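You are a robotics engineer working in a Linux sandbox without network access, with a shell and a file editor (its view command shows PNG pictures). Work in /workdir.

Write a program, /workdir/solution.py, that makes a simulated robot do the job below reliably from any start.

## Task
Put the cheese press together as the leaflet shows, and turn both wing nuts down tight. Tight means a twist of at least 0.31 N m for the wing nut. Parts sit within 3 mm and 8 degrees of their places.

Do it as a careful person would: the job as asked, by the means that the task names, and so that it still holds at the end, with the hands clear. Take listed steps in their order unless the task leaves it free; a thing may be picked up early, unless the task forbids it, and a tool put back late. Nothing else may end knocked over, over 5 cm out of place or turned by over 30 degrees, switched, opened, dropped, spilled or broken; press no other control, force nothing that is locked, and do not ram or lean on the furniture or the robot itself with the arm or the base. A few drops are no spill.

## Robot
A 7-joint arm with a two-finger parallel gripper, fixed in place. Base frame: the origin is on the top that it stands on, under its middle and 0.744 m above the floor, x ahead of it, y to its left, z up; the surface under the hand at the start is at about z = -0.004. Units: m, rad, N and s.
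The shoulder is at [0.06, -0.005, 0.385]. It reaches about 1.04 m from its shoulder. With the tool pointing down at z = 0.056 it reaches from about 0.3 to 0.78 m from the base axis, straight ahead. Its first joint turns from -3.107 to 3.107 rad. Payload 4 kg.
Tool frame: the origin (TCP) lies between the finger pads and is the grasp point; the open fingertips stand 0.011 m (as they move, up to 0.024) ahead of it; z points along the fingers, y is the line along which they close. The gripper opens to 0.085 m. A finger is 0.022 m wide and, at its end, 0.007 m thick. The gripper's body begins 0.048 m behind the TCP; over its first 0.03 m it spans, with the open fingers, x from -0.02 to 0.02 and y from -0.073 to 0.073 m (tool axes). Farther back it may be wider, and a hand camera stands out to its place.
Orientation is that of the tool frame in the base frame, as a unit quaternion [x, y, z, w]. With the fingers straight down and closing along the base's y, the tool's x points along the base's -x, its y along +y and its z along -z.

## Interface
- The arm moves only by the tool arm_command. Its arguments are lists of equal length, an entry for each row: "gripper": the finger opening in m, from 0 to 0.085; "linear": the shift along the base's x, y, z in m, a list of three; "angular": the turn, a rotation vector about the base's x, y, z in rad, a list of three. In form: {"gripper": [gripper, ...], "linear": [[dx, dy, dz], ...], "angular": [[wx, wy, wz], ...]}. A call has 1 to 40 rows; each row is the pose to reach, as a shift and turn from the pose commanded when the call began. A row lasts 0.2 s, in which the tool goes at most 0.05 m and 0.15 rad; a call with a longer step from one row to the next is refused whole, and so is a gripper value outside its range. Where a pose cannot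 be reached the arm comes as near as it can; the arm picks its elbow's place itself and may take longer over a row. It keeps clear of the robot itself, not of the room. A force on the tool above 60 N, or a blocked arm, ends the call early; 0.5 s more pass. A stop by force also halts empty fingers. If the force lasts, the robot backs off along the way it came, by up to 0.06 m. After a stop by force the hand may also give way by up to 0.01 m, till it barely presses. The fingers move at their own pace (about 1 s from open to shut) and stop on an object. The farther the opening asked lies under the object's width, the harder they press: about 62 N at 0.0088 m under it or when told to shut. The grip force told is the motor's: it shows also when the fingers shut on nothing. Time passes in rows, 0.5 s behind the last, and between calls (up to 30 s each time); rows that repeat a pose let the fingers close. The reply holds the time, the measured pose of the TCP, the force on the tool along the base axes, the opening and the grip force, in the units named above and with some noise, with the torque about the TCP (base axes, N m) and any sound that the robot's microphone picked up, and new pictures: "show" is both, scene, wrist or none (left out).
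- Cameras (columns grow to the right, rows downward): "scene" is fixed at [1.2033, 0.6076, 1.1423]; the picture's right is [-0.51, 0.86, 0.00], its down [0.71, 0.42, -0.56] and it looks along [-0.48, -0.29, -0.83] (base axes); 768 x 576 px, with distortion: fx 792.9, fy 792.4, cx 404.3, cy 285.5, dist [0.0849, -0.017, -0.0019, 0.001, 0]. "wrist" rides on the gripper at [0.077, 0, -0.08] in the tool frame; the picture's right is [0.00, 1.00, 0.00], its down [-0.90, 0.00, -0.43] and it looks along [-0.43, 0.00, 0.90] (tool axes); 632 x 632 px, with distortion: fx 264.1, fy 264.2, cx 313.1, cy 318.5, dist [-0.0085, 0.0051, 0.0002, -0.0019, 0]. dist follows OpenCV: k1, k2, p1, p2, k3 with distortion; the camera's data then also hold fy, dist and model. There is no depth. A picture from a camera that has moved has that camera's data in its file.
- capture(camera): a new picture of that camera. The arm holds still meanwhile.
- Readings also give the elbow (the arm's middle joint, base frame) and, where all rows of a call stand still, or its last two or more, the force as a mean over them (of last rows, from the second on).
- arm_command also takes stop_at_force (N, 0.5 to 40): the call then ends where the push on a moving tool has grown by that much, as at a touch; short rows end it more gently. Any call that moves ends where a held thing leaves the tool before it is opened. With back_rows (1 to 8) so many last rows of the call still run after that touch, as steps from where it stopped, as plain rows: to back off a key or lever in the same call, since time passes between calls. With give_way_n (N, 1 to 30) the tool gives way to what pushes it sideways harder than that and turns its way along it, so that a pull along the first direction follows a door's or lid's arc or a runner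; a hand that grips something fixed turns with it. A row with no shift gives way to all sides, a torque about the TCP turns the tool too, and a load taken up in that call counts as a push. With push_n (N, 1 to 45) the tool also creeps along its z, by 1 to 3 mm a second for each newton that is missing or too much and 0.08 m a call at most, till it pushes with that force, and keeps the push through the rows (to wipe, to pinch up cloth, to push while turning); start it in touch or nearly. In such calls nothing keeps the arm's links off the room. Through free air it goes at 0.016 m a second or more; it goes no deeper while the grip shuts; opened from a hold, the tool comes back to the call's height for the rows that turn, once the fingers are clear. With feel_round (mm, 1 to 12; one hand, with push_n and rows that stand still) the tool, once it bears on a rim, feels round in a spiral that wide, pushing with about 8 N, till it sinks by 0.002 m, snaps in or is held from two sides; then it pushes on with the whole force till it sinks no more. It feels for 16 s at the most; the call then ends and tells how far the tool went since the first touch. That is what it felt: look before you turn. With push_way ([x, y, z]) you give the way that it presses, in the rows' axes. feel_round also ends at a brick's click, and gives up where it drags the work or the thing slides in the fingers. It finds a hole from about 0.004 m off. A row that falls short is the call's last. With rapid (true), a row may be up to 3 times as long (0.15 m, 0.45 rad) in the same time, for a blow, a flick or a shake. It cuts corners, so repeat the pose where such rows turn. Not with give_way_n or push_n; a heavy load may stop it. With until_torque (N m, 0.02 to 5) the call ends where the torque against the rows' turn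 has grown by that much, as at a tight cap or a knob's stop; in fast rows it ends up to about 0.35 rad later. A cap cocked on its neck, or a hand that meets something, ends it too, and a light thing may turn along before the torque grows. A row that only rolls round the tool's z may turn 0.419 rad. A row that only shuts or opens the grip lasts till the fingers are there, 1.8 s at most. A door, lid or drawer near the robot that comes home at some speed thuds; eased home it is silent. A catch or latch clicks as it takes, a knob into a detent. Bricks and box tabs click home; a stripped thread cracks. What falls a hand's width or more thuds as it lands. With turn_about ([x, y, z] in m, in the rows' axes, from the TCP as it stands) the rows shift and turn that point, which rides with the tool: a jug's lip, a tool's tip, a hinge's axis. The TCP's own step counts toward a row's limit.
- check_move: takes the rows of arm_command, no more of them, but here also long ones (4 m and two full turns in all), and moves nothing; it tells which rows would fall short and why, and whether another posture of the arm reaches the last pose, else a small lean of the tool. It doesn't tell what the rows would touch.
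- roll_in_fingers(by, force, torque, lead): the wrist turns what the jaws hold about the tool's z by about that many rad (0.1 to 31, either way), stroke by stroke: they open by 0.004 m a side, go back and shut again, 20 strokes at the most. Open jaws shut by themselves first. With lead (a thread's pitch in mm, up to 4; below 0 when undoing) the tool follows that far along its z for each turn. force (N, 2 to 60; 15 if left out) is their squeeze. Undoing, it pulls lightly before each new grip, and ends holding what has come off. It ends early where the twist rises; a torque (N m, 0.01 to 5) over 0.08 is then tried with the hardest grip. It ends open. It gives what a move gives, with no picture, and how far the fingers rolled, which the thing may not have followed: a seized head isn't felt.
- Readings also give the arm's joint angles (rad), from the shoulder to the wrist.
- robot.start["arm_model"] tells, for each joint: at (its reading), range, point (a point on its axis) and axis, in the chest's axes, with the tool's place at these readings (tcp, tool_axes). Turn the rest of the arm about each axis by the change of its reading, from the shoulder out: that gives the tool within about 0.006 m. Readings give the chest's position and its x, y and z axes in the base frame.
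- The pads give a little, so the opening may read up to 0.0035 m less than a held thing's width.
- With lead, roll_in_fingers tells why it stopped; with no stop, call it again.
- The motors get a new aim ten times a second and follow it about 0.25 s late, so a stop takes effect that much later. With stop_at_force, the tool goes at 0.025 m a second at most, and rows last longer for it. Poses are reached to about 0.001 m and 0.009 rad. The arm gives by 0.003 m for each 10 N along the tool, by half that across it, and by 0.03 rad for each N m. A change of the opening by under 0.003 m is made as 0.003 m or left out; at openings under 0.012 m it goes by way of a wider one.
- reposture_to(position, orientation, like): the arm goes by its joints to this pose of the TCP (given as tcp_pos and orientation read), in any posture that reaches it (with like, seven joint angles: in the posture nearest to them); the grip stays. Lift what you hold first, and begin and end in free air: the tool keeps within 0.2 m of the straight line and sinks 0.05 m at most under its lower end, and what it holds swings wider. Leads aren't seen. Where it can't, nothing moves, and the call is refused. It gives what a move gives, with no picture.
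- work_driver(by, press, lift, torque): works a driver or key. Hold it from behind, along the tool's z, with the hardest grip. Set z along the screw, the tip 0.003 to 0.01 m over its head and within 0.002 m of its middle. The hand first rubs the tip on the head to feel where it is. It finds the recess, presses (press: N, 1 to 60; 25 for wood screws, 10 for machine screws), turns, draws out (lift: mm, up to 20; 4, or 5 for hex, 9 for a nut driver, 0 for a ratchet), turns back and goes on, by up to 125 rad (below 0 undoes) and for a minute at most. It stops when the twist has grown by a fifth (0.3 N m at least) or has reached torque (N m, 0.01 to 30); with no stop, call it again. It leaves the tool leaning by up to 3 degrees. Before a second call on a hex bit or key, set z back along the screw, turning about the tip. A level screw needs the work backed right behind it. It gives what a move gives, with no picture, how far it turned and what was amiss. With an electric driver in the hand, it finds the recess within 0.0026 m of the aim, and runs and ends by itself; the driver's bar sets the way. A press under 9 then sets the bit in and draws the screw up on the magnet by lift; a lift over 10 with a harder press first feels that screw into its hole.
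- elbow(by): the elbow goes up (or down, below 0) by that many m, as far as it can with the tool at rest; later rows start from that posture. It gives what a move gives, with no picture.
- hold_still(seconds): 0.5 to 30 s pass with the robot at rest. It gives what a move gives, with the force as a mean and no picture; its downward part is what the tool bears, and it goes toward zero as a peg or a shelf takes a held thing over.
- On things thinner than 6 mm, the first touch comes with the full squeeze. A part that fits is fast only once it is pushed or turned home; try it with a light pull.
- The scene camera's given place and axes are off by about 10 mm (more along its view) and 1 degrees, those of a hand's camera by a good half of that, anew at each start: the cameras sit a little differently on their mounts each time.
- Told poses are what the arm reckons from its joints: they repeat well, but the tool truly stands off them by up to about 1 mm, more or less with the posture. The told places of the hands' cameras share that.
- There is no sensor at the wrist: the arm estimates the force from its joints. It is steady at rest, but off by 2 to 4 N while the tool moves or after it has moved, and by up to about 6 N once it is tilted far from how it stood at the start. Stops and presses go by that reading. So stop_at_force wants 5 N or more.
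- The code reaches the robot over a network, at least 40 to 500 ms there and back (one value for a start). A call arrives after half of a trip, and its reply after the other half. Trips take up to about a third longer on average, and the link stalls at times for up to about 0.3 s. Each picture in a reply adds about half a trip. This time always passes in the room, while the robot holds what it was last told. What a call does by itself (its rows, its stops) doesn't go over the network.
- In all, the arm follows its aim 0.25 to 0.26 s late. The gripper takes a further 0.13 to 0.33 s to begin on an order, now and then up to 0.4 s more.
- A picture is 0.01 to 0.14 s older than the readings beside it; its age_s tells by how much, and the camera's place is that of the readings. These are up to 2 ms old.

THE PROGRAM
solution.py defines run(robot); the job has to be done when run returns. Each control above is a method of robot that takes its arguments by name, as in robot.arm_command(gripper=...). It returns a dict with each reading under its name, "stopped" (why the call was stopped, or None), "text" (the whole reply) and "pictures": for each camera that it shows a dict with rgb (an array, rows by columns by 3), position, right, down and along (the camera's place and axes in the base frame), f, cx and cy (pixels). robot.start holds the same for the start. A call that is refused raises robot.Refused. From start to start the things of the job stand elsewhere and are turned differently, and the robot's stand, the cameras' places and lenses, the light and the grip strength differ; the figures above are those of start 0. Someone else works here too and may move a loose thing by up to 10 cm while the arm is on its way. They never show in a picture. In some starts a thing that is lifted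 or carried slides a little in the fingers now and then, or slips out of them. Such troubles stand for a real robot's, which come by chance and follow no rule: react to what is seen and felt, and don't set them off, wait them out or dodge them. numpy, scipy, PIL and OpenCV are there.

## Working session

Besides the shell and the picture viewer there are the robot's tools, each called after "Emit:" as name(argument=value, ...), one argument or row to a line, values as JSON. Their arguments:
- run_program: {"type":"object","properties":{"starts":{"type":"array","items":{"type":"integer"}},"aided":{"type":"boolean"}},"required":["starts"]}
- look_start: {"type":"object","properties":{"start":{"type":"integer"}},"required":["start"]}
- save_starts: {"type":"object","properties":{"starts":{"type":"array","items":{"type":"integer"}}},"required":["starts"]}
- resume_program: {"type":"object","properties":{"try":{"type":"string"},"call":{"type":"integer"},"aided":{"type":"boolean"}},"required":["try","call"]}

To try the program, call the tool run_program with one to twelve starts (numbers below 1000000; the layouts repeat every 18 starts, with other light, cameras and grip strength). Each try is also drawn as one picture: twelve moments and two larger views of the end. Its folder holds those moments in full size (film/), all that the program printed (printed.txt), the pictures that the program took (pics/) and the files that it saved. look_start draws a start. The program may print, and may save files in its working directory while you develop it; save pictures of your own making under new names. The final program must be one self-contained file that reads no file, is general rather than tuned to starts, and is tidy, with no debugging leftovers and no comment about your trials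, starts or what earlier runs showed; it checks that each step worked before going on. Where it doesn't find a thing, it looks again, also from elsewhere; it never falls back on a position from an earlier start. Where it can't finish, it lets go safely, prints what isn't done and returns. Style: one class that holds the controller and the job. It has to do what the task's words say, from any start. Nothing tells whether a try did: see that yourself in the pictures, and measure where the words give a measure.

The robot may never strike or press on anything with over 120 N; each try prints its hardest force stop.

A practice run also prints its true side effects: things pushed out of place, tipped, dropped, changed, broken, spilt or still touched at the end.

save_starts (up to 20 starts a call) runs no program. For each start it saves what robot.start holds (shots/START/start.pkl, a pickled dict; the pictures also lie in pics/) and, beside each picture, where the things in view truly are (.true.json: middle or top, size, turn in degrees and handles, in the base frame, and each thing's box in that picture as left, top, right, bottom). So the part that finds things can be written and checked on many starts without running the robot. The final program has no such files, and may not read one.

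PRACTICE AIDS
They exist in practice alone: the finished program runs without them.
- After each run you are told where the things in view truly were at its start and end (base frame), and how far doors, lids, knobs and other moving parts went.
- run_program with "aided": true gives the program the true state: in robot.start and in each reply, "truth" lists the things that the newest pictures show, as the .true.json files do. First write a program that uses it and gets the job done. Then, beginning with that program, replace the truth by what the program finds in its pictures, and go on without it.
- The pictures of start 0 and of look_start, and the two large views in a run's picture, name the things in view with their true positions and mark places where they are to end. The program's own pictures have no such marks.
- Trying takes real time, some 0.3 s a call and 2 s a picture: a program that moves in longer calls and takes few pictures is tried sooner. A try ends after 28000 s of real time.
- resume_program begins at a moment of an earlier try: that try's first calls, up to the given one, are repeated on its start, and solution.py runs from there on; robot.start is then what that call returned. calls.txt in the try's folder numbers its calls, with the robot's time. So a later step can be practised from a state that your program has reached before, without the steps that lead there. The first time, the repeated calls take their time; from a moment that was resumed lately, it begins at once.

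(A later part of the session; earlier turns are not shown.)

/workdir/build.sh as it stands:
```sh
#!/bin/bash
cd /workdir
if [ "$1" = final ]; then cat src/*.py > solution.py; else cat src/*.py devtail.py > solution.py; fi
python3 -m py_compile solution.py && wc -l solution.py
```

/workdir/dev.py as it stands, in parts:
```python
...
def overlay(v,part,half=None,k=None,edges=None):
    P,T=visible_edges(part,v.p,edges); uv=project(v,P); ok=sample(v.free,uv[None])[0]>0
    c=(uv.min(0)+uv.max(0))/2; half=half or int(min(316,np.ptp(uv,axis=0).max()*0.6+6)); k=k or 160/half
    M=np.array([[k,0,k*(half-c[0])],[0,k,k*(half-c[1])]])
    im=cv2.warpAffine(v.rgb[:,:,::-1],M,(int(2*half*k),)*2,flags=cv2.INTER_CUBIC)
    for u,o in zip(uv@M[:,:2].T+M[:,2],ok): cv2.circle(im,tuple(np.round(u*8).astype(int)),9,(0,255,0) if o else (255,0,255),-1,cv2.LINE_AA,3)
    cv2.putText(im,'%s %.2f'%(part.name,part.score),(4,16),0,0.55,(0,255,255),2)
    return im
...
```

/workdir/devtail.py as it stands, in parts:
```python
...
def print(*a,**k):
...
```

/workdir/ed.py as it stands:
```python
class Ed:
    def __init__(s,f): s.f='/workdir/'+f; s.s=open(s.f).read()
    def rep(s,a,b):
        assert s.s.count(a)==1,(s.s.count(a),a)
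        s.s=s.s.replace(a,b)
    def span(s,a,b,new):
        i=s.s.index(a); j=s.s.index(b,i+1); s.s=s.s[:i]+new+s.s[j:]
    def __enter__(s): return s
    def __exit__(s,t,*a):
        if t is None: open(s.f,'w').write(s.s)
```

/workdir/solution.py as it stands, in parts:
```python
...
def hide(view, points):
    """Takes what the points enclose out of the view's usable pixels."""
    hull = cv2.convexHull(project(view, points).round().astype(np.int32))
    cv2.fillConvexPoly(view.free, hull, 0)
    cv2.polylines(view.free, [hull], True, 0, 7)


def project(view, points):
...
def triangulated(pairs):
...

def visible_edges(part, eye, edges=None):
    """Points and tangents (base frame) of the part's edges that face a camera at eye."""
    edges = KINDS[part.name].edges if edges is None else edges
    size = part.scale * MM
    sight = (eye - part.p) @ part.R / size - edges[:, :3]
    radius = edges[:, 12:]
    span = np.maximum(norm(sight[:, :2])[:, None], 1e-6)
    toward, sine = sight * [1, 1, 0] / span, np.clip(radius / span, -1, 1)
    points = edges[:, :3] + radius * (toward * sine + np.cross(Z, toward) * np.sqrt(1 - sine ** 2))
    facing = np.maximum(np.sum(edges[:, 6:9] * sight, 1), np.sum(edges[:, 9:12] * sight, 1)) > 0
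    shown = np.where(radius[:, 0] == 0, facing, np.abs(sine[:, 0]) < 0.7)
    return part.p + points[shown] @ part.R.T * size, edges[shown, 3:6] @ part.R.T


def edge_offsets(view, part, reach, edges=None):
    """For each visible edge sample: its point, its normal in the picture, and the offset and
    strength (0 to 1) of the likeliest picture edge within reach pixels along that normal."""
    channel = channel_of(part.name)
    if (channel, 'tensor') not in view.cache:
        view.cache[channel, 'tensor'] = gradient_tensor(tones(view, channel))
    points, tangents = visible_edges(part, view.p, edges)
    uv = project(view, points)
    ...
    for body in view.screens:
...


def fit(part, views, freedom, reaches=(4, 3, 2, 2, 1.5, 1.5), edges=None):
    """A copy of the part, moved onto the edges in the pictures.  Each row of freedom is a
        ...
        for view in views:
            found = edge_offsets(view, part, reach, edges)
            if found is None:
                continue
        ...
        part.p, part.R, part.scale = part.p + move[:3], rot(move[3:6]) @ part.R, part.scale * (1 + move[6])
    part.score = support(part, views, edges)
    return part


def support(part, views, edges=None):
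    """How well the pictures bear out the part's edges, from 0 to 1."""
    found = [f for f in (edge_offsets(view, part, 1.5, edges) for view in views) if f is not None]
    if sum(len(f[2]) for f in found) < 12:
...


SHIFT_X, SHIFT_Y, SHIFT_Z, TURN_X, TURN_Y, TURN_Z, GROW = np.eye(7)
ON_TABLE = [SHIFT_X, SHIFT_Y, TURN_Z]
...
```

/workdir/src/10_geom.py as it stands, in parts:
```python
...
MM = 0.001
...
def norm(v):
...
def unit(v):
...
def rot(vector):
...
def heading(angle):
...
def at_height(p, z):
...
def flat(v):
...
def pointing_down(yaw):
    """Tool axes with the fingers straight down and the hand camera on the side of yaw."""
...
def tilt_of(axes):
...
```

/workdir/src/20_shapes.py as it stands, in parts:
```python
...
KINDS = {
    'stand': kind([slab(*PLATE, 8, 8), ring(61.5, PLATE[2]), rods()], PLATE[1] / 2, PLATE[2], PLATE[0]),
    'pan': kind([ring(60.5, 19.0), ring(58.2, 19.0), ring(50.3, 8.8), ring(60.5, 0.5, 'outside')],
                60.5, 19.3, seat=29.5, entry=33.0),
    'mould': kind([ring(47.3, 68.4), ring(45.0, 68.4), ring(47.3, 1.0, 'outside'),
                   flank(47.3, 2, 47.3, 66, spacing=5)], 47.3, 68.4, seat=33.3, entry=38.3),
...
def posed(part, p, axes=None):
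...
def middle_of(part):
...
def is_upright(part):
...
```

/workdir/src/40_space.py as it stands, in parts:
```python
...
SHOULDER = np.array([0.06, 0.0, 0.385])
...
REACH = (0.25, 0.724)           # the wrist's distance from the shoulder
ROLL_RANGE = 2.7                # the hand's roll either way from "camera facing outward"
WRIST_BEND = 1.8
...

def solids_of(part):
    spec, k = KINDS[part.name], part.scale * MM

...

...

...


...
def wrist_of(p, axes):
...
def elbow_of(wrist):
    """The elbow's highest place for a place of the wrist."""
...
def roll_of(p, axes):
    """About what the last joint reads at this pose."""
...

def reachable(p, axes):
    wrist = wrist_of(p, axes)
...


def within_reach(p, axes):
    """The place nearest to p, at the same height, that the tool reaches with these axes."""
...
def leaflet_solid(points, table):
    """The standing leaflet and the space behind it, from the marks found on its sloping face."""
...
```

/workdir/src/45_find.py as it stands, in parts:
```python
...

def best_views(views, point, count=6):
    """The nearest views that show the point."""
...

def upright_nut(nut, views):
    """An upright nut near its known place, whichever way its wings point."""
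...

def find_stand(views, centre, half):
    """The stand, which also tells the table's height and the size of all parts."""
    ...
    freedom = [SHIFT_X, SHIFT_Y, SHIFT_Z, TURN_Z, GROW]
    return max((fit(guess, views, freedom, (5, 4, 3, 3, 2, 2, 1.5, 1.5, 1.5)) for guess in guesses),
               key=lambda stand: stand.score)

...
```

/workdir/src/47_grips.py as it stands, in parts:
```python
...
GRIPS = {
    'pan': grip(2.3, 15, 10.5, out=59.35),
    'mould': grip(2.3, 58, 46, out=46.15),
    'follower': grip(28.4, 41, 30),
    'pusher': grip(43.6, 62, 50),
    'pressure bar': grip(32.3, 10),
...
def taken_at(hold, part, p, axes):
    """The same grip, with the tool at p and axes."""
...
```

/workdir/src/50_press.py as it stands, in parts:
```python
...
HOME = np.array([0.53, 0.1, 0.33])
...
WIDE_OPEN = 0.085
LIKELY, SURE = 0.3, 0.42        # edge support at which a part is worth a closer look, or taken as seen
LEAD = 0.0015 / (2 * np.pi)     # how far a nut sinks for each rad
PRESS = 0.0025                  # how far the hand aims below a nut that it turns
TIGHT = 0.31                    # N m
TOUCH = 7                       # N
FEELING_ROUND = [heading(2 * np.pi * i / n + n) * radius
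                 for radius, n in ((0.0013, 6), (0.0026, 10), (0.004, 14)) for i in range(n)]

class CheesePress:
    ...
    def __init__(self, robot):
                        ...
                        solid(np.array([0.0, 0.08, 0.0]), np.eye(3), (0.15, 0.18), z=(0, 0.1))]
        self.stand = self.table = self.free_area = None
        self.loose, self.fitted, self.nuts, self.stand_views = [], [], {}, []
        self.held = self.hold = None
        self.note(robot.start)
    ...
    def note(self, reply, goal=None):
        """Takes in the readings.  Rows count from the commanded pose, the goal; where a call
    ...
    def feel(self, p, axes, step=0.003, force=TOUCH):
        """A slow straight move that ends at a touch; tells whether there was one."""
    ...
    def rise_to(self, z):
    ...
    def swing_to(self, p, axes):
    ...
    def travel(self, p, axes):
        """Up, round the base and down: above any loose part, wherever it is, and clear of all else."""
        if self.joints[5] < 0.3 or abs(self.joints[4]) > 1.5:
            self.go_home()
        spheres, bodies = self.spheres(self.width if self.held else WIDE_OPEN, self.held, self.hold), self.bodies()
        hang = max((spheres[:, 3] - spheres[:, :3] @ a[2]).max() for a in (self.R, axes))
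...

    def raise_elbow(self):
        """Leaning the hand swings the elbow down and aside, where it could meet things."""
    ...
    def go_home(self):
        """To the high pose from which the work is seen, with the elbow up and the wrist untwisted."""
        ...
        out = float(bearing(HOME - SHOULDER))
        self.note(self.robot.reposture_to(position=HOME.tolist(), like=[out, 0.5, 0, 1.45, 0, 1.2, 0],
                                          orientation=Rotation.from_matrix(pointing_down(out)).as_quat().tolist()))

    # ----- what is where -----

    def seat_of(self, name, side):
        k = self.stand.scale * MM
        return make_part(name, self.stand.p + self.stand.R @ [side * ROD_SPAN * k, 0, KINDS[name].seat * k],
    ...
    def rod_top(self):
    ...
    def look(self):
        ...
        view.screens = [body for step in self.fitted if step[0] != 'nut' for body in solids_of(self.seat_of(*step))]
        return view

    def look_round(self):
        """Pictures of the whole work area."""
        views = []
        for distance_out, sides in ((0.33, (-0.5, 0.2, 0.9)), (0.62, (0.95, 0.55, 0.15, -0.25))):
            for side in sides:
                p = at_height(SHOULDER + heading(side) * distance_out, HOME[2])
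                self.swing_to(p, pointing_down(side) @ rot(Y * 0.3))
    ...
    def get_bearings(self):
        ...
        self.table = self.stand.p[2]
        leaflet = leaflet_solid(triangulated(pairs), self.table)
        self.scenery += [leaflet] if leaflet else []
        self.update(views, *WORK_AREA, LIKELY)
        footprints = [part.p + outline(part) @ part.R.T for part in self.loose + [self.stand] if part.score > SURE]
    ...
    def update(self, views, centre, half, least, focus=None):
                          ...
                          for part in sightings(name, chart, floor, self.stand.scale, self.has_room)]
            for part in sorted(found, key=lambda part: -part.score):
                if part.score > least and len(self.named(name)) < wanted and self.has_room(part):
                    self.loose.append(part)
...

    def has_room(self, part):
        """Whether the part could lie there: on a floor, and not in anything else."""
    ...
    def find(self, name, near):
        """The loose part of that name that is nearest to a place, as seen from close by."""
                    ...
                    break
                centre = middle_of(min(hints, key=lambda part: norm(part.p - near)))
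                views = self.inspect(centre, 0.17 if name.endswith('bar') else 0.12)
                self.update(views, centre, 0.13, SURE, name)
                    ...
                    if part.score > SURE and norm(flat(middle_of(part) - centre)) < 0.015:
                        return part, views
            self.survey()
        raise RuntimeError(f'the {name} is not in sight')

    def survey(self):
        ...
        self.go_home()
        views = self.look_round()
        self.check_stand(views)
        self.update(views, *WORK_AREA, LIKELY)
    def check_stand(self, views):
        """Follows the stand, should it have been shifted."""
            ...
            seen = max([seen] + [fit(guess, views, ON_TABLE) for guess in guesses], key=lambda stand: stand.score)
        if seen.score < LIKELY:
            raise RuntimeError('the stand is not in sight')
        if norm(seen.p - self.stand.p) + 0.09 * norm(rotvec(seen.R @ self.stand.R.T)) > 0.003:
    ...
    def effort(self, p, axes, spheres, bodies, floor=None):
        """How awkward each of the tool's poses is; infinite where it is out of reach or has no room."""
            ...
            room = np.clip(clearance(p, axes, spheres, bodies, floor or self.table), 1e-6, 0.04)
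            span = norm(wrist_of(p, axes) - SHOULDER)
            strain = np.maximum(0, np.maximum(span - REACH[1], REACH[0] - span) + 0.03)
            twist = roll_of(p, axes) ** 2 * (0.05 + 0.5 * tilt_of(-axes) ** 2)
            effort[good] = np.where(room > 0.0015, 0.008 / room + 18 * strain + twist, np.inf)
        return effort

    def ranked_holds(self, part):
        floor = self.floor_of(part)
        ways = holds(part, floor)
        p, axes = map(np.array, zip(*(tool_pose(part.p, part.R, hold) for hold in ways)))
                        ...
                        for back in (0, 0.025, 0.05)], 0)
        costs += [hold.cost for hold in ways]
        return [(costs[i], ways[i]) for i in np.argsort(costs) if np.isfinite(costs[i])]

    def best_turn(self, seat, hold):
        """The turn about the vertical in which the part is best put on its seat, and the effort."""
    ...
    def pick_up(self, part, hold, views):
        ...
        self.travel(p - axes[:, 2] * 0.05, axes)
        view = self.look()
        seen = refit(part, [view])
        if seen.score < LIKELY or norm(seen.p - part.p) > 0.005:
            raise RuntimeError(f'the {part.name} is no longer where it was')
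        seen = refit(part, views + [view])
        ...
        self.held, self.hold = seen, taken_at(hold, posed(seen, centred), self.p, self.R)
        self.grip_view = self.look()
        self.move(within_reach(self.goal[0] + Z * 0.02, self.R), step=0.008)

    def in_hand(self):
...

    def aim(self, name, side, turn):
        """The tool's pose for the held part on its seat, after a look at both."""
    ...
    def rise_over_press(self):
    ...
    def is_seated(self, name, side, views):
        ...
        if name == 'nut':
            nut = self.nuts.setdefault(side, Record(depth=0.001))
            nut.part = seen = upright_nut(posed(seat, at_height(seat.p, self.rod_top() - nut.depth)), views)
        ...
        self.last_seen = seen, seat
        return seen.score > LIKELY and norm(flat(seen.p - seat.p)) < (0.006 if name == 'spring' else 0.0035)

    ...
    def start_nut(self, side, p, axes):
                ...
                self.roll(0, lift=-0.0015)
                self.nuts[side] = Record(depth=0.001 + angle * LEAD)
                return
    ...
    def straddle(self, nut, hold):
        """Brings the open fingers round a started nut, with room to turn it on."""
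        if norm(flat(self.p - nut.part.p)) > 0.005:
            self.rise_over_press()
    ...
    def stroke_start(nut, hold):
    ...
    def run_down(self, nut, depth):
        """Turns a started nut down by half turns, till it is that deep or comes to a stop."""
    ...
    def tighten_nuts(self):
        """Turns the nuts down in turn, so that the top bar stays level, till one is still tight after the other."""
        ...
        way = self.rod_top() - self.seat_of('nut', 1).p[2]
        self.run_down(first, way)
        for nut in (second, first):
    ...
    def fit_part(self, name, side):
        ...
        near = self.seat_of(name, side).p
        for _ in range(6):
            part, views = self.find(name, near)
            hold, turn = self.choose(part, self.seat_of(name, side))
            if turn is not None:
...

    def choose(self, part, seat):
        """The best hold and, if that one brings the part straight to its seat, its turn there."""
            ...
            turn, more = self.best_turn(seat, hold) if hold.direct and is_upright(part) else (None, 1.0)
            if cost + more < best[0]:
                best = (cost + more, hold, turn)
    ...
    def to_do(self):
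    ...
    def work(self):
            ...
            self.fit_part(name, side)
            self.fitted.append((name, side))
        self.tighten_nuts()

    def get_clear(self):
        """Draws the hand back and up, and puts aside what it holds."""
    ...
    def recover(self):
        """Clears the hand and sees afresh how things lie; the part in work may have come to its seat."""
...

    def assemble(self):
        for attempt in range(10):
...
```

```bash
cd /workdir && head -1 runs/024_start4/printed.txt | cut -c1-200; grep -A40 -m1 "('nut', 1)" runs/024_start4/printed.txt | cut -c1-170 | head -36; python3 - <<'E'
from s9 import *
for d in ['024_start4','024_start1','024_start3','028_start0','028_start2','028_start6','028_start7','028_start12']:
    V=pickle.load(open(f'runs/{d}/views.pkl','rb'))
    r=[r for r in V if r['who']=='straddle'][0]; e=V[-1]
    k=r['stand'].scale; t=r['stand'].p[2]
    f=lambda r,n:[round((o['centre'][2]-t)*1000/k,1) for o in r['truth'] if o['name']==n]
    print(d,'k %.3f'%k,'nut',f(r,'wing nut'),'end',f(e,'wing nut'),'collar',f(r,'thrust collar'),f(e,'thrust collar'),'stand',f(r,'cheese press stand'),[o['size'] for o in r['truth'] if o['name']=='cheese press stand'])
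E
```

```text
[31] mount [ 4.4 -2.2  0.9 -1.4  4.4 -1.4] table -0.0030 scale 1.022 stand [312.9 208.9  13.8] yaw 39 tilt 0 sc 0.62 leaflet True scores [('pan', 0.52), ('mou', 0.64), ('fol', 0.64), ('pus', 0.53), ('
[319] ===== ('nut', 1) t 691.6
[323] found nut [563.9 391.    8.6] yaw 39 tilt 0 sc 0.60 (err [-0.1 -0.   0.6] yaw -141 tilt 0)
[323]   pick direct True lean 0 skew 0 yaw -51 p [ 0.   0.  26.8]
[332]   held w 44.7 (45.0) hold [ 0.  -0.3 26.7] q [ 0.67  1.18  0.02  1.05 -0.02  0.91 -1.53]
[335]   aim [384.3 265.6 222.2] stand [312.9 208.3] 38.63 deg sc 0.67 q [ 0.    0.7  -1.09  1.8   0.7   1.09  1.95]
[338]   aim [384.2 265.6 222.2] stand [312.9 208.3] 38.65 deg sc 0.70 q [ 0.02  0.73 -1.05  1.83  0.74  1.04  1.92]
[347]   seated False sc 0.26 [0.5 0.3 0. ] (err [-0.   0.1  4.5] yaw -142 tilt 0)
Trouble: the nut is not seen on its seat
[347] RECOVER t 752.1
[366] SURVEY [('nut', 0.41)]
[370]   seated True sc 0.39 [0.4 0.7 0. ] (err [-0.   0.1  4.5] yaw -142 tilt 0)
[370] ===== ('nut', -1) t 802.5
[374] found nut [623.5 285.    8.6] yaw 39 tilt 0 sc 0.57 (err [0.5 0.  0.6] yaw 39 tilt 0)
[374]   pick direct True lean 0 skew 0 yaw -51 p [ 0.   0.  26.8]
[382]   held w 44.7 (45.0) hold [ 0.   0.1 27.1] q [ 0.49  1.16  0.06  1.09 -0.07  0.89 -1.32]
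[385]   aim [242.3 151.1 222.6] stand [313.8 208.5] 38.76 deg sc 0.57 q [-0.4   0.27 -1.26  2.32  0.37  0.77  2.17]
[388]   aim [242.3 150.9 222.6] stand [313.7 208.4] 38.77 deg sc 0.59 q [-0.26  0.32 -1.15  2.37  0.47  0.7   2.05]
[397]   seated True sc 0.55 [ 0.2 -0.4  0. ] (err [-0.4  0.5  1.1] yaw 40 tilt 0)
[402]   straddle nut [241.4 150.7 211.1] yaw 39 tilt 0 sc 0.56 (err [-0.6  0.7  1.1] yaw 40 tilt 0)
[431]   straddle nut [384.  267.5 214.5] yaw 40 tilt 0 sc 0.47 (err [-1.   1.5  4.5] yaw -141 tilt 0)
[465]   stroke True depth 7.35 w 0.0393 0.0 q [ 0.52  0.51 -0.23  1.86  0.16  0.78 -0.05]
[469]   straddle nut [384.3 267.8 208.1] yaw 15 tilt 0 sc 0.31 (err [0.3 0.8 3.1] yaw -168 tilt 0)
[471]   stroke True depth 7.36 w 0.0447 39.0 q [ 0.34  0.56 -0.51  1.85  0.35  0.83  0.76]
[480]   twist 0.37
[484]   stroke True depth 7.56 w 0.0356 0.2 q [ 0.48  0.52 -0.28  1.86  0.19  0.79  0.1 ]
[488]   straddle nut [384.6 269.  207.9] yaw 15 tilt 0 sc 0.31 (err [0.6 1.  2.9] yaw -165 tilt 0)
[490]   stroke True depth 7.58 w 0.0447 39.7 q [ 0.34  0.56 -0.5   1.85  0.35  0.83  0.75]
[499]   twist 0.43
[503]   stroke True depth 7.76 w 0.0351 0.0 q [ 0.48  0.52 -0.29  1.86  0.19  0.79  0.12]
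[507]   straddle nut [385.6 270.2 207.7] yaw 17 tilt 0 sc 0.49 (err [1.6 2.2 2.7] yaw -164 tilt 0)
[509]   stroke True depth 7.79 w 0.0447 41.4 q [ 0.36  0.55 -0.49  1.85  0.35  0.82  0.71]
[518]   twist 0.44
[524]   straddle nut [241.5 151.5 206.6] yaw 44 tilt 0 sc 0.55 (err [-0.5  0.5  0.6] yaw 43 tilt 0)
[526]   stroke True depth 6.26 w 0.0447 22.5 q [ 0.7   0.17  0.01  2.42  0.    0.54 -1.56]
[531]   straddle nut [242.6 150.1 205.8] yaw 49 tilt 0 sc 0.46 (err [ 0.6 -0.9  0.8] yaw -139 tilt 0)
[534]   stroke False depth 6.40 w 0.0447 39.9 q [ 0.21  0.22 -0.55  2.41  0.21  0.56  0.9 ]
024_start4 k 1.022 nut [np.float64(208.4), np.float64(208.4)] end [np.float64(203.5), np.float64(203.5)] collar [np.float64(188.9), np.float64(188.9)] [np.float64(187.9), np.float64(187.9)] stand [np.float64(99.8)] [[0.242, 0.145, 0.205]]
024_start1 k 1.048 nut [np.float64(208.3), np.float64(209.3)] end [np.float64(201.6), np.float64(202.6)] collar [np.float64(187.3), np.float64(187.3)] [np.float64(187.3), np.float64(185.4)] stand [np.float64(99.5)] [[0.248, 0.149, 0.21]]
024_start3 k 1.030 nut [np.float64(209.2), np.float64(209.2)] end [np.float64(202.4), np.float64(203.4)] collar [np.float64(188.8), np.float64(188.8)] [np.float64(187.9), np.float64(186.9)] stand [np.float64(99.5)] [[0.244, 0.147, 0.207]]
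028_start0 k 0.993 nut [np.float64(208.3), np.float64(207.3)] end [np.float64(203.2), np.float64(202.2)] collar [np.float64(188.1), np.float64(188.1)] [np.float64(187.1), np.float64(187.1)] stand [np.float64(99.5)] [[0.235, 0.141, 0.2]]
028_start2 k 0.975 nut [np.float64(211.0), np.float64(212.0)] end [np.float64(205.9), np.float64(204.8)] collar [np.float64(190.5), np.float64(190.5)] [np.float64(190.5), np.float64(189.4)] stand [np.float64(102.2)] [[0.231, 0.139, 0.196]]
028_start6 k 1.012 nut [np.float64(208.8), np.float64(209.8)] end [np.float64(200.9), np.float64(205.9)] collar [np.float64(188.1), np.float64(188.1)] [np.float64(190.1), np.float64(185.1)] stand [np.float64(99.1)] [[0.24, 0.144, 0.203]]
028_start7 k 1.048 nut [np.float64(209.9), np.float64(209.9)] end [np.float64(204.2), np.float64(202.3)] collar [np.float64(188.9), np.float64(188.9)] [np.float64(188.0), np.float64(187.0)] stand [np.float64(100.2)] [[0.249, 0.149, 0.211]]
028_start12 k 1.050 nut [np.float64(209.3), np.float64(210.3)] end [np.float64(203.6), np.float64(204.6)] collar [np.float64(189.3), np.float64(189.3)] [np.float64(188.4), np.float64(187.4)] stand [np.float64(100.7)] [[0.248, 0.149, 0.211]]
```

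```bash
cd /workdir && for d in 024_start5 028_start7 028_start9 028_start11 028_start8 028_start6; do echo == $d; grep -B1 -E "left the|leaves|thud|no longer|fell|slipped" runs/$d/dev_calls.txt | sed -E 's/F \[.*T \[[^]]*\]//; s/q \[[^]]*\]//' | cut -c1-250; done; grep -E "Trouble|=====" runs/028_start6/log.txt | head -20
```

```text
== 024_start5
98 arm_command 3 {} t 211.5 [0.5981, -0.0284, 0.0846]  w 0.004 41.1   
99 arm_command 16 {} t 213.8 [0.575, -0.0122, 0.2908]  w 0.0 35.3  stopped in row 8: the held thing left the tool; the commanded pose is  {'heard': 'thud'}
--
399 arm_command 2 {} t 784.2 [0.7291, -0.0132, 0.0433]  w 0.0428 36.1   
400 arm_command 21 {} t 787.7 [0.5069, 0.0283, 0.2498]  w 0.0332 0.2  stopped in row 14: the held thing left the tool; the commanded pose is {'heard': 'thud'}
== 028_start7
519 arm_command 8 {} t 785.8 [0.2255, 0.0729, 0.37]  w 0.0176 18.3   
520 reposture_to 0 {'position': [0.53, 0.1, 0.33], 'like': [0.20963984587421253, 0.5, 0, 1.45, 0, 1.2, 0], 'orientation': [0.9945114199909509, 0.10462808183075072, 0.0, 0.0]} t 787.1 [0.2974, 0.0914, 0.3696]  w 0.0125 0.0  the held thing left the too
--
834 arm_command 2 {} t 1407.6 [0.49, -0.1074, 0.2224]  w 0.0461 18.3   
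835 arm_command 15 {'until_torque': 0.4} t 1409.8 [0.49, -0.1075, 0.2188]  w 0.0377 0.1  stopped in row 9: the held thing left the tool; the commanded pose is  
--
860 arm_command 2 {} t 1452.8 [0.6327, -0.2313, 0.2239]  w 0.0461 18.2   
861 arm_command 15 {'until_torque': 0.4} t 1457.6 [0.6319, -0.2321, 0.2196]  w 0.0412 0.1  stopped in row 14: the held thing left the tool; the commanded pose is 
== 028_start9
200 arm_command 3 {} t 439.3 [0.5369, 0.368, 0.0551]  w 0.0182 47.4   
201 arm_command 15 {} t 441.0 [0.5365, 0.3625, 0.1453]  w 0.0125 0.1  stopped in row 5: the held thing left the tool; the commanded pose is  
== 028_start11
364 arm_command 3 {} t 674.9 [0.4619, -0.091, 0.0421]  w 0.0444 66.4   
365 arm_command 21 {} t 676.5 [0.5074, -0.0951, 0.0549]  w 0.0343 0.0  stopped in row 6: the held thing left the tool; the commanded pose is  
== 028_start8
== 028_start6
[56] ===== ('pan', 0) t 154.1
[80] ===== ('mould', 0) t 202.0
[105] ===== ('follower', 0) t 254.5
[131] ===== ('pusher', 0) t 311.4
[156] ===== ('pressure bar', 0) t 364.9
[204] ===== ('spring', 1) t 464.6
[228] ===== ('spring', -1) t 520.2
[250] ===== ('top bar', 0) t 568.7
[274] ===== ('collar', 1) t 620.1
[301] ===== ('collar', -1) t 672.5
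[328] ===== ('nut', 1) t 724.5
[353] ===== ('nut', -1) t 776.1
[539] >>> Trouble: the nut is not seen on its rod
[559] >>> Trouble: the nut is not seen on its rod
[579] >>> Trouble: the nut is not seen on its rod
[598] >>> Trouble: the nut is not seen on its rod
[617] >>> Trouble: the nut is not seen on its rod
[637] >>> Trouble: the nut is not seen on its rod
[659] >>> Trouble: the nut is not seen on its rod
[679] >>> Trouble: the nut is not seen on its rod
```

```bash
cd /workdir && cat > p1.py <<'E'
from ed import Ed
with Ed('src/30_vision.py') as e:
    e.rep('''    hull = cv2.convexHull(project(view, points).round().astype(np.int32))
    cv2.fillConvexPoly(view.free, hull, 0)
    cv2.polylines(view.free, [hull], True, 0, 7)
''','''    ahead = points[(points - view.p) @ view.R[:, 2] > 0.005]
    if len(ahead):
        hull = cv2.convexHull(project(view, ahead).round().astype(np.int32))
        cv2.fillConvexPoly(view.free, hull, 0)
        cv2.polylines(view.free, [hull], True, 0, 7)
''')
    e.rep('''def visible_edges(part, eye, edges=None):''','''def visible_edges(part, eye):''')
    e.rep('''    edges = KINDS[part.name].edges if edges is None else edges
    size = part.scale * MM
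''','''    edges, size = KINDS[part.name].edges, part.scale * MM
''')
    e.rep('def edge_offsets(view, part, reach, edges=None):','def edge_offsets(view, part, reach):')
    e.rep('visible_edges(part, view.p, edges)','visible_edges(part, view.p)')
    e.rep('1.5, 1.5), edges=None):','1.5, 1.5)):')
    e.rep('edge_offsets(view, part, reach, edges)\n','edge_offsets(view, part, reach)\n')
    e.rep('part.score = support(part, views, edges)','part.score = support(part, views)')
    e.rep('def support(part, views, edges=None):','def support(part, views):')
    e.rep('edge_offsets(view, part, 1.5, edges)','edge_offsets(view, part, 1.5)')
with Ed('src/40_space.py') as e:
    e.rep('''def solids_of(part):''','''def top_face(body):
    """Points all over a block's upper face."""
    grid = itertools.product(np.linspace(-1, 1, 21), repeat=2)
    return body.p + np.array([(*(body.half * spot), body.z[1]) for spot in grid]) @ body.R.T


def solids_of(part):''')
    e.span('def reachable(p, axes):','def within_reach','''def wrist_bend(p, axes):
    """The hand's direction from the forearm: along it, toward the base and to the side."""
    wrist = wrist_of(p, axes)
    along, side = unit(wrist - elbow_of(wrist)), unit(np.cross(Z, wrist - SHOULDER))
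    return [np.sum(axes[..., 2] * way, -1) for way in (along, np.cross(side, along), side)]


def reachable(p, axes):
    span = norm(wrist_of(p, axes) - SHOULDER)
    return ((REACH[0] <= span) & (span <= REACH[1]) & (wrist_bend(p, axes)[0] > np.cos(WRIST_BEND))
            & (np.abs(roll_of(p, axes)) <= ROLL_RANGE))


def strain(p, axes):
    """How awkward a pose is for the arm: at the end of its reach or roll, or with the wrist bent back."""
    span = norm(wrist_of(p, axes) - SHOULDER)
    _, inward, aside = wrist_bend(p, axes)
    return (18 * np.maximum(0, np.maximum(span - REACH[1], REACH[0] - span) + 0.03)
            + roll_of(p, axes) ** 2 * (0.05 + 0.15 * tilt_of(-axes) ** 2)
            + np.maximum(0, 0.15 - inward) * (2 + 16 * np.abs(aside)))


''')
with Ed('src/45_find.py') as e:
    e.rep('''def best_views(''','''def likeliest(parts):
    return max(parts, key=lambda part: part.score)


def best_views(''')
    e.span('def upright_nut','def find_stand','''def round_about(radius, count):
    return [heading(2 * np.pi * i / count + count) * radius for i in range(count)]


def upright_nut(nut, views):
    """An upright nut near its known place, whichever way its wings point."""
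    found = []
    for shift in [0] + round_about(0.0065, 6):
        rough = likeliest(fit(posed(nut, nut.p + shift, rot(Z * turn)), views, ON_TABLE, (10, 8, 6, 4, 3, 2, 1.5))
                          for turn in np.arange(0, np.pi, 0.15))
        guesses = [posed(rough, rough.p + nudge, rot(Z * turn) @ rough.R)
                   for nudge in round_about(0.002, 6) for turn in (-0.12, 0.12)]
        found += [fit(guess, views, ON_TABLE + [SHIFT_Z]) for guess in guesses + [rough]]
        if likeliest(found).score > SURE:
            break
    return likeliest(found)


''')
    e.rep('''    return max((fit(guess, views, freedom, (5, 4, 3, 3, 2, 2, 1.5, 1.5, 1.5)) for guess in guesses),
               key=lambda stand: stand.score)''','''    return likeliest(fit(guess, views, freedom, (5, 4, 3, 3, 2, 2, 1.5, 1.5, 1.5)) for guess in guesses)''')
    e.rep('''
def likeliest(parts):''','''
LIKELY, SURE = 0.3, 0.42        # edge support at which a part is worth a closer look, or taken as seen


def likeliest(parts):''')
with Ed('src/50_press.py') as e:
    e.rep('''LIKELY, SURE = 0.3, 0.42        # edge support at which a part is worth a closer look, or taken as seen
''','')
    e.span('FEELING_ROUND =','\n\nclass','''FEELING_ROUND = round_about(0.0013, 6) + round_about(0.0026, 10) + round_about(0.004, 14)
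''')
    e.rep('''        self.stand = self.table = self.free_area = None
        self.loose, self.fitted, self.nuts, self.stand_views = [], [], {}, []
''','''        self.stand = self.table = self.leaflet = self.free_area = None
        self.loose, self.fitted, self.nuts, self.stand_views, self.decoys = [], [], {}, [], []
        self.setbacks, self.random = 0, np.random.default_rng(0)
''')
    e.rep('''        if self.joints[5] < 0.3 or abs(self.joints[4]) > 1.5:
            self.go_home()
''','''        if self.is_twisted():
            self.rise_to(self.rod_top())
        if self.is_twisted():
            self.go_home()
''')
    e.rep('''    def raise_elbow(self):''','''    def is_twisted(self):
        """Whether the wrist is straight or bent back, from where rows may turn it right round."""
        return self.joints[5] < 0.3 or abs(self.joints[4]) > 1.9

    def raise_elbow(self):''')
    e.span('''        self.note(self.robot.reposture_to''','''    # ----- what is where''','''        try:
            self.note(self.robot.reposture_to(position=HOME.tolist(), like=[out, 0.5, 0, 1.45, 0, 1.2, 0],
                                              orientation=Rotation.from_matrix(pointing_down(out)).as_quat().tolist()))
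        except self.robot.Refused:
            self.swing_to(HOME, pointing_down(out))

''')
    e.rep('''        return view

    def look_round(self):
        """Pictures of the whole work area."""
        views = []
        for distance_out, sides in ((0.33, (-0.5, 0.2, 0.9)), (0.62, (0.95, 0.55, 0.15, -0.25))):
            for side in sides:
''','''        if self.leaflet:
            hide(view, top_face(self.leaflet))
        return view

    def look_round(self, turn=0.0):
        """Pictures of the whole work area; turn shifts their places round the base."""
        views = []
        for distance_out, sides in ((0.33, (-0.5, 0.2, 0.9)), (0.62, (0.95, 0.55, 0.15, -0.25))):
            for side in np.add(sides, turn):
''')
    e.rep('''        leaflet = leaflet_solid(triangulated(pairs), self.table)
        self.scenery += [leaflet] if leaflet else []
''','''        self.leaflet = leaflet_solid(triangulated(pairs), self.table)
        if self.leaflet:
            self.scenery.append(self.leaflet)
            for view in views:
                hide(view, top_face(self.leaflet))
''')
    e.rep('''            for part in sorted(found, key=lambda part: -part.score):
                if part.score > least''','''            for part in sorted(found, key=lambda part: self.doubt(part) - part.score):
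                if part.score > least''')
    e.rep('''    def has_room(self, part):''','''    def doubt(self, part):
        """Grows each time that such a part seemed to be there, but a closer look showed none."""
        return 0.15 * sum(decoy.name == part.name and norm(decoy.p - part.p) < 0.03 for decoy in self.decoys)

    def has_room(self, part):''')
    e.rep('''                centre = middle_of(min(hints, key=lambda part: norm(part.p - near)))
''','''                hint = min(hints, key=lambda part: norm(part.p - near) + self.doubt(part))
                centre = middle_of(hint)
''')
    e.rep('''                        return part, views
            self.survey()''','''                        return part, views
                self.decoys.append(hint)
            self.survey()''')
    e.rep('''        views = self.look_round()
        self.check_stand''','''        views = self.look_round(self.random.uniform(-0.2, 0.2))
        self.check_stand''')
    e.span('''            span = norm(wrist_of(p, axes) - SHOULDER)
            strain =''','''        return effort''','''            effort[good] = np.where(room > 0.0015, 0.008 / room + strain(p, axes), np.inf)
''')
    e.rep('''        costs += [hold.cost for hold in ways]
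''','''        costs += [hold.cost + self.random.uniform(0, max(self.setbacks - 1, 0)) for hold in ways]
''')
    e.rep('''    def ranked_holds(self, part):
''','''    def ranked_holds(self, part):
        """The ways to take the part, with their costs; after setbacks, others get their chance."""
''')
    e.rep('''        self.grip_view = self.look()
''','')
    e.rep('''        view = self.look()
        part = self.in_hand()
        hide(view''','''        view = self.look()
        self.check_hold(view)
        part = self.in_hand()
        hide(view''')
    e.rep('''    def aim(self, name, side, turn):''','''    def check_hold(self, view):
        """Follows a part that has slid down in the fingers; a pinched wall has to be taken anew."""
        part = self.in_hand()
        seen = max((fit(posed(part, part.p - Z * sag), [view], [SHIFT_Z]) for sag in np.arange(0, 0.01, 0.0015)),
                   key=lambda seen: seen.score - 8 * norm(seen.p - part.p))
        if part.p[2] - seen.p[2] > 0.0042:
            self.hold = taken_at(self.hold, seen, self.p, self.R)
            if GRIPS[part.name].out:
                raise RuntimeError(f'the {part.name} has slid in the fingers')

    def aim(self, name, side, turn):''')
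    e.rep('''(0.006 if name == 'spring' else 0.0035)''','''(0.009 if name == 'spring' else 0.0035)''')
    e.rep('Record(depth=0.001))','Record(side=side, depth=0.001))')
    e.rep('Record(depth=0.001 + angle * LEAD)','Record(side=side, depth=0.001 + angle * LEAD)')
    e.span('''        if norm(flat(self.p - nut.part.p)) > 0.005:''','''        if seen.score < LIKELY:
            raise RuntimeError('the nut is not seen''','''        from_afar = norm(flat(self.p - nut.part.p)) > 0.01
        if from_afar:
            self.rise_over_press()
            self.opening = hold.open
            p, axes = self.stroke_start(nut, hold)
            self.travel(p + Z * 0.04, axes)
        view = self.look()
        if from_afar:
            self.check_stand([view])
            nut.part.p = at_height(self.seat_of('nut', nut.side).p, nut.part.p[2])
        seen = upright_nut(nut.part, [view])
''')
    e.rep('self.run_down(first, way)','self.run_down(first, way + 0.001)')
    e.rep('''        for _ in range(6):
            part, views = self.find(name, near)
            hold, turn = self.choose(part, self.seat_of(name, side))''','''        for shifts in range(6):
            part, views = self.find(name, near)
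            hold, turn = self.choose(part, self.seat_of(name, side), shifts)''')
    e.span('''    def choose(self''','''            if cost + more''','''    def choose(self, part, seat, shifts):
        """The best hold and, if that one brings the part straight to its seat, its turn there.
        The more often the part has been shifted, the less a further shift is worth."""
        best = (np.inf, None, None)
        for cost, hold in self.ranked_holds(part):
            if cost > best[0]:
                break
            turn, more = None, 0.0 if hold.direct else 1.0 + 2 * shifts
            if hold.direct and is_upright(part):
                turn, more = self.best_turn(seat, hold)
''')
    e.rep('''            self.fitted.append((name, side))
        self.tighten_nuts()''','''            self.fitted.append((name, side))
            self.setbacks = 0
        self.tighten_nuts()''')
    e.span('''    def assemble(self):''','''\n\ndef run''','''    def give_up(self):
        """Lets go where nothing falls, and tells what is left."""
        for last_chance in (False, False, True):
            try:
                if self.held and last_chance and self.feel(at_height(self.p, self.table), self.R):
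                    self.held = None
                if self.table is not None:
                    self.get_clear()
                break
            except (RuntimeError, self.robot.Refused) as trouble:
                print(f'While letting go: {trouble}.')
        left = [f'fitting the {name}' for name, _ in self.to_do()] + ['turning the wing nuts down tight']
        print(f"Not done: {', '.join(left)}.")

    def assemble(self):
        while self.setbacks < PATIENCE:
            try:
                if self.setbacks and self.free_area is not None:
                    self.recover()
                self.work()
                print('The press is put together, and both wing nuts are tight.')
                return
            except (RuntimeError, self.robot.Refused) as trouble:
                print(f'Setback: {trouble}.')
                self.setbacks += 1
        self.give_up()
''')
    e.rep('''TOUCH = 7                       # N
''','''TOUCH = 7                       # N
PATIENCE = 8                    # setbacks in one step before the job is given up
''')
with Ed('dev.py') as e:
    e.rep('P,T=visible_edges(part,v.p,edges)','P,T=visible_edges(part,v.p)')
E
python3 p1.py && cat > devopts.py <<'E'
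def main(job): job.assemble()
E
./build.sh; cat t5.py | head -40
```

```text
1676 solution.py
# offline planning check from the true layouts
from dev import *
class Fake:
    def __init__(s,S): s.start=S
def world(n):
    S=pickle.load(open(f'shots/{n}/start.pkl','rb')); job=CheesePress(Fake(S))
    T=json.load(open(f'shots/{n}/pics/000_scene.true.json'))['things']
    st=[o for o in T if 'stand' in o['name']][0]; sc=st['size'][0]/0.237; tz=st['foot_top_z'][0]; job.table=tz
    for o in T:
        nm=NAMES[o['name']]; R=rot(Z*np.radians(o['yaw']))
        if nm=='leaflet':
            u=R[:,0]; n_=R[:,1]*np.sign(R[:,1]@(np.array(st['centre'])-o['centre'])); nn=n_*np.sin(np.pi/3)+Z*0.5; al=unit(np.cross(Z,nn))
            job.scenery.append(solid(np.array(o['centre'])+n_*0.02,np.column_stack([al,np.cross(nn,al),nn]),(0.22,0.17),z=(-0.15,0.002))); continue
        p=resting(nm,np.radians(o['tilt']),tz if nm!='collar' or o['foot_top_z'][0]<tz+0.002 else tz+PAN_FLOOR*sc*MM,sc); p.R=R@p.R; p.p+=flat(np.array(o['centre'])-middle_of(p)); p.score=0.6
        if nm=='stand': job.stand=p
        else: job.loose.append(p)
    job.free_area=cv2.convexHull(np.vstack([q.p+outline(q)@q.R.T for q in job.loose+[job.stand]]+[SHOULDER])[:,:2].astype(np.float32))
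    return job
def hd(h,part):
    a=part.R@h.R; p=part.p+part.R@h.p; return 'L%.0f S%.0f r%.1f'%(np.degrees(np.arcsin(a[2,0])),np.degrees(np.arcsin(a[2,1])),roll_of(p,a))
def shift(job,part,hold):
    tilt=0 if is_upright(part) else righting_tilt(hold) if hold.direct else tilt_of(part.R)
    spot=job.best_spot(part,hold,tilt); job.loose=[o for o in job.loose if o is not part]
    if abs(tilt)<1: spot=posed(spot,at_height(spot.p,job.table),rot(Z*bearing(spot.R[:,0])))
    job.loose.append(spot); return spot,'%s->%s t%.0f; '%(hd(hold,part),np.round(spot.p[:2],2),np.degrees(tilt))
if __name__=='__main__':
  for n in map(int,sys.argv[1:]):
    job=world(n); t=time.time(); c=[p for p in job.loose if p.name=='collar' and p.p[2]>job.table+0.002][0]
    out=['collar '+shift(job,c,job.ranked_holds(c)[0][1])[1]]
    for name,side in STEPS:
        part=min(job.named(name),key=lambda p:norm(p.p-job.seat_of(name,side).p)); s=name[:5]+' '
        try:
            for i in range(5):
                hold,turn=job.choose(part,job.seat_of(name,side))
                if turn is not None: break
                part,x=shift(job,part,hold); s+=x
            s+=hd(hold,part)+' c%.1f/%.1f'%([c for c,h in job.ranked_holds(part) if np.allclose(h.p,hold.p) and np.allclose(h.R,hold.R)][0],job.best_turn(job.seat_of(name,side),hold)[1])
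        except RuntimeError as e: s+='FAIL '+str(e)
        job.loose=[o for o in job.loose if o is not part]; job.fitted.append((name,side)); out.append(s)
    print(n,'%.0fs'%(time.time()-t),' | '.join(out))
```

```bash
cd /workdir && sed -i 's/job.choose(part,job.seat_of(name,side))/job.choose(part,job.seat_of(name,side),i)/' t5.py && (python3 t5.py 0 1 2 3 4 5 6 7 8 > o1.txt 2>&1 & python3 t5.py 9 10 11 12 13 14 15 17 > o2.txt 2>&1; wait); cat o1.txt o2.txt | sed -E 's/ \| [a-z ]+ L-?0 S-?0 r-?[0-9.]+ c[01]\.[0-9]\/-?[0-9.]+//g' | cut -c1-700
```

```text
0 7s collar L0 S0 r0.3->[0.55 0.1 ] t0;  | follo L8 S0 r-0.8 c0.6/0.8 | pushe L16 S0 r0.1 c0.8/0.9 | press L24 S13 r1.3->[0.65 0.35] t0; L0 S0 r-0.5 c0.2/1.0 | sprin L8 S0 r-0.1 c0.6/0.7 | top b L8 S0 r-0.2 c0.5/0.2 | nut L0 S4 r1.2->[0.7  0.23] t0; L0 S0 r-1.5 c0.3/-4.3
1 9s collar L0 S0 r0.3->[0.67 0.2 ] t0;  | press L0 S14 r1.5->[0.67 0.08] t0; L0 S0 r-0.9 c0.2/1.0 | top b L8 S0 r0.3 c0.5/0.2 | colla L8 S0 r-0.1 c0.5/0.7 | nut L-0 S0 r1.1->[0.72 0.18] t119; L65 S0 r-1.5->[0.62 0.15] t14; L0 S0 r1.3 c0.3/-4.6
2 10s collar L0 S0 r-0.1->[0.32 0.28] t0;  | nut L-15 S0 r0.8->[0.55 0.38] t119; L65 S-0 r-1.6->[0.47 0.33] t14; L0 S0 r0.9 c0.2/-4.3
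3 9s collar L0 S0 r0.3->[ 0.42 -0.07] t0;  | press L0 S4 r1.6->[ 0.65 -0.02] t0; L0 S0 r0.4 c0.2/1.0 | nut L-0 S-0 r-1.5->[0.7  0.18] t119; L65 S0 r-1.5->[0.62 0.15] t14; L0 S0 r1.3 c0.3/-4.4
4 8s collar L0 S0 r0.5->[0.42 0.5 ] t0;  | press L0 S9 r1.4->[0.45 0.38] t0; L0 S0 r-1.6 c0.3/1.0 | top b L8 S0 r0.6 c0.5/0.2
5 7s collar L0 S0 r-0.4->[ 0.5  -0.12] t0;  | press L0 S9 r1.5->[0.7 0.1] t0; L0 S0 r-0.2 c0.2/1.0 | top b L16 S0 r0.2 c0.9/0.2
6 8s collar L0 S0 r0.6->[0.45 0.08] t0;  | pushe L8 S0 r0.1 c0.5/0.8 | press L16 S9 r1.2->[0.65 0.35] t0; L0 S0 r0.2 c0.2/1.0 | top b L8 S0 r0.1 c0.5/0.2 | colla L8 S0 r-0.1 c0.5/0.8 | nut L0 S0 r1.1->[0.7 0.2] t119; L65 S0 r-1.6->[0.65 0.18] t14; L0 S0 r-1.5 c0.3/-4.3
7 8s collar L-8 S0 r-0.7->[ 0.37 -0.2 ] t0;  | pan L-8 S0 r-0.1 c0.5/0.7 | pushe L-8 S0 r-0.1 c0.6/0.8 | sprin L-24 S0 r0.1 c1.0/0.7 | colla L-16 S0 r-0.1 c0.9/0.7 | nut L0 S-0 r-0.8->[0.52 0.03] t119; L65 S0 r-1.9->[0.5  0.05] t14; L0 S0 r-0.5 c0.2/-4.4
8 11s collar L0 S0 r0.5->[0.67 0.28] t0;  | press L0 S-9 r-1.5->[0.6 0.1] t0; L0 S0 r-1.4 c0.3/1.0 | sprin L8 S0 r0.1 c0.5/0.7 | top b L8 S0 r0.3 c0.5/0.2 | nut L-0 S0 r-1.3->[0.65 0.18] t119; L65 S0 r-1.6->[0.6 0.2] t14; L0 S0 r1.2 c0.3/-4.3 | nut L0 S0 r-0.7->[0.72 0.2 ] t119; L65 S0 r-1.5->[0.6 0.2] t14; L0 S0 r1.2 c0.3/-4.6
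9 9s collar L0 S0 r0.8->[0.65 0.08] t0;  | sprin L-8 S0 r-0.4 c0.6/0.7 | top b L-16 S0 r-2.7 c1.2/0.2 | colla L-8 S0 r-0.1 c0.5/0.8 | nut L0 S0 r-0.8->[0.57 0.05] t119; L65 S0 r1.7->[0.52 0.03] t14; L0 S0 r-0.1 c0.2/-4.0
10 9s collar L0 S0 r0.6->[0.47 0.15] t0;  | press L0 S9 r1.6->[0.65 0.08] t0; L0 S0 r-1.3 c0.3/1.0 | sprin L8 S0 r0.1 c0.5/0.7 | colla L8 S0 r-0.1 c0.5/0.8 | nut L-0 S0 r0.3->[0.72 0.18] t119; L65 S0 r-1.5->[0.62 0.15] t14; L0 S0 r1.3 c0.3/-4.5
11 8s collar L0 S0 r0.4->[0.72 0.15] t0;  | press L0 S14 r1.4->[ 0.67 -0.05] t0; L0 S0 r0.1 c0.2/1.0 | sprin L8 S0 r-1.0 c0.6/0.8 | sprin L8 S0 r-0.1 c0.8/0.7 | top b L16 S0 r0.1 c0.8/0.2 | colla L8 S0 r0.2 c0.5/0.8 | nut L0 S-0 r-1.6->[ 0.52 -0.12] t119; L65 S0 r1.7->[ 0.52 -0.12] t14; L0 S0 r-0.5 c0.2/-4.2
12 8s collar L0 S0 r0.3->[0.7  0.25] t0;  | press L0 S14 r1.4->[0.67 0.03] t0; L0 S0 r-0.0 c0.2/1.0 | colla L16 S0 r0.1 c0.8/0.7 | nut L50 S-0 r1.9->[0.62 0.18] t29; L0 S0 r1.3 c0.3/-4.5
13 9s collar L0 S0 r-0.8->[ 0.47 -0.07] t0;  | press L0 S9 r1.4->[0.67 0.23] t0; L0 S0 r0.0 c0.2/1.0 | sprin L-8 S0 r2.0 c0.7/0.7 | sprin L8 S0 r0.0 c0.5/0.7 | nut L-0 S0 r0.2->[ 0.62 -0.05] t119; L65 S0 r-1.7->[0.57 0.  ] t14; L0 S0 r-0.8 c0.2/-4.4
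14 9s collar L0 S0 r0.3->[0.7 0.2] t0;  | press L0 S-9 r-1.5->[0.6  0.05] t0; L0 S0 r1.5 c0.3/1.0 | sprin L8 S0 r-0.9 c0.6/0.7 | top b L8 S0 r0.1 c0.5/0.2 | nut L-0 S-0 r0.2->[ 0.67 -0.07] t119; L65 S0 r-1.6->[ 0.62 -0.02] t14; L0 S0 r-1.1 c0.3/-4.5
15 10s collar L0 S0 r0.6->[ 0.45 -0.1 ] t0;  | press L0 S14 r1.5->[0.6 0.1] t0; L0 S0 r1.4 c0.3/1.0 | sprin L8 S0 r0.0 c0.5/0.7 | nut L0 S-0 r1.2->[0.75 0.1 ] t119; L65 S0 r1.5->[0.6  0.08] t14; L0 S0 r1.0 c0.3/-4.3
17 7s collar L0 S0 r0.7->[0.45 0.13] t0;  | press L8 S-9 r-1.2->[0.42 0.43] t0; L0 S0 r1.5 c0.3/1.0 | top b L8 S0 r0.1 c0.8/0.2
```

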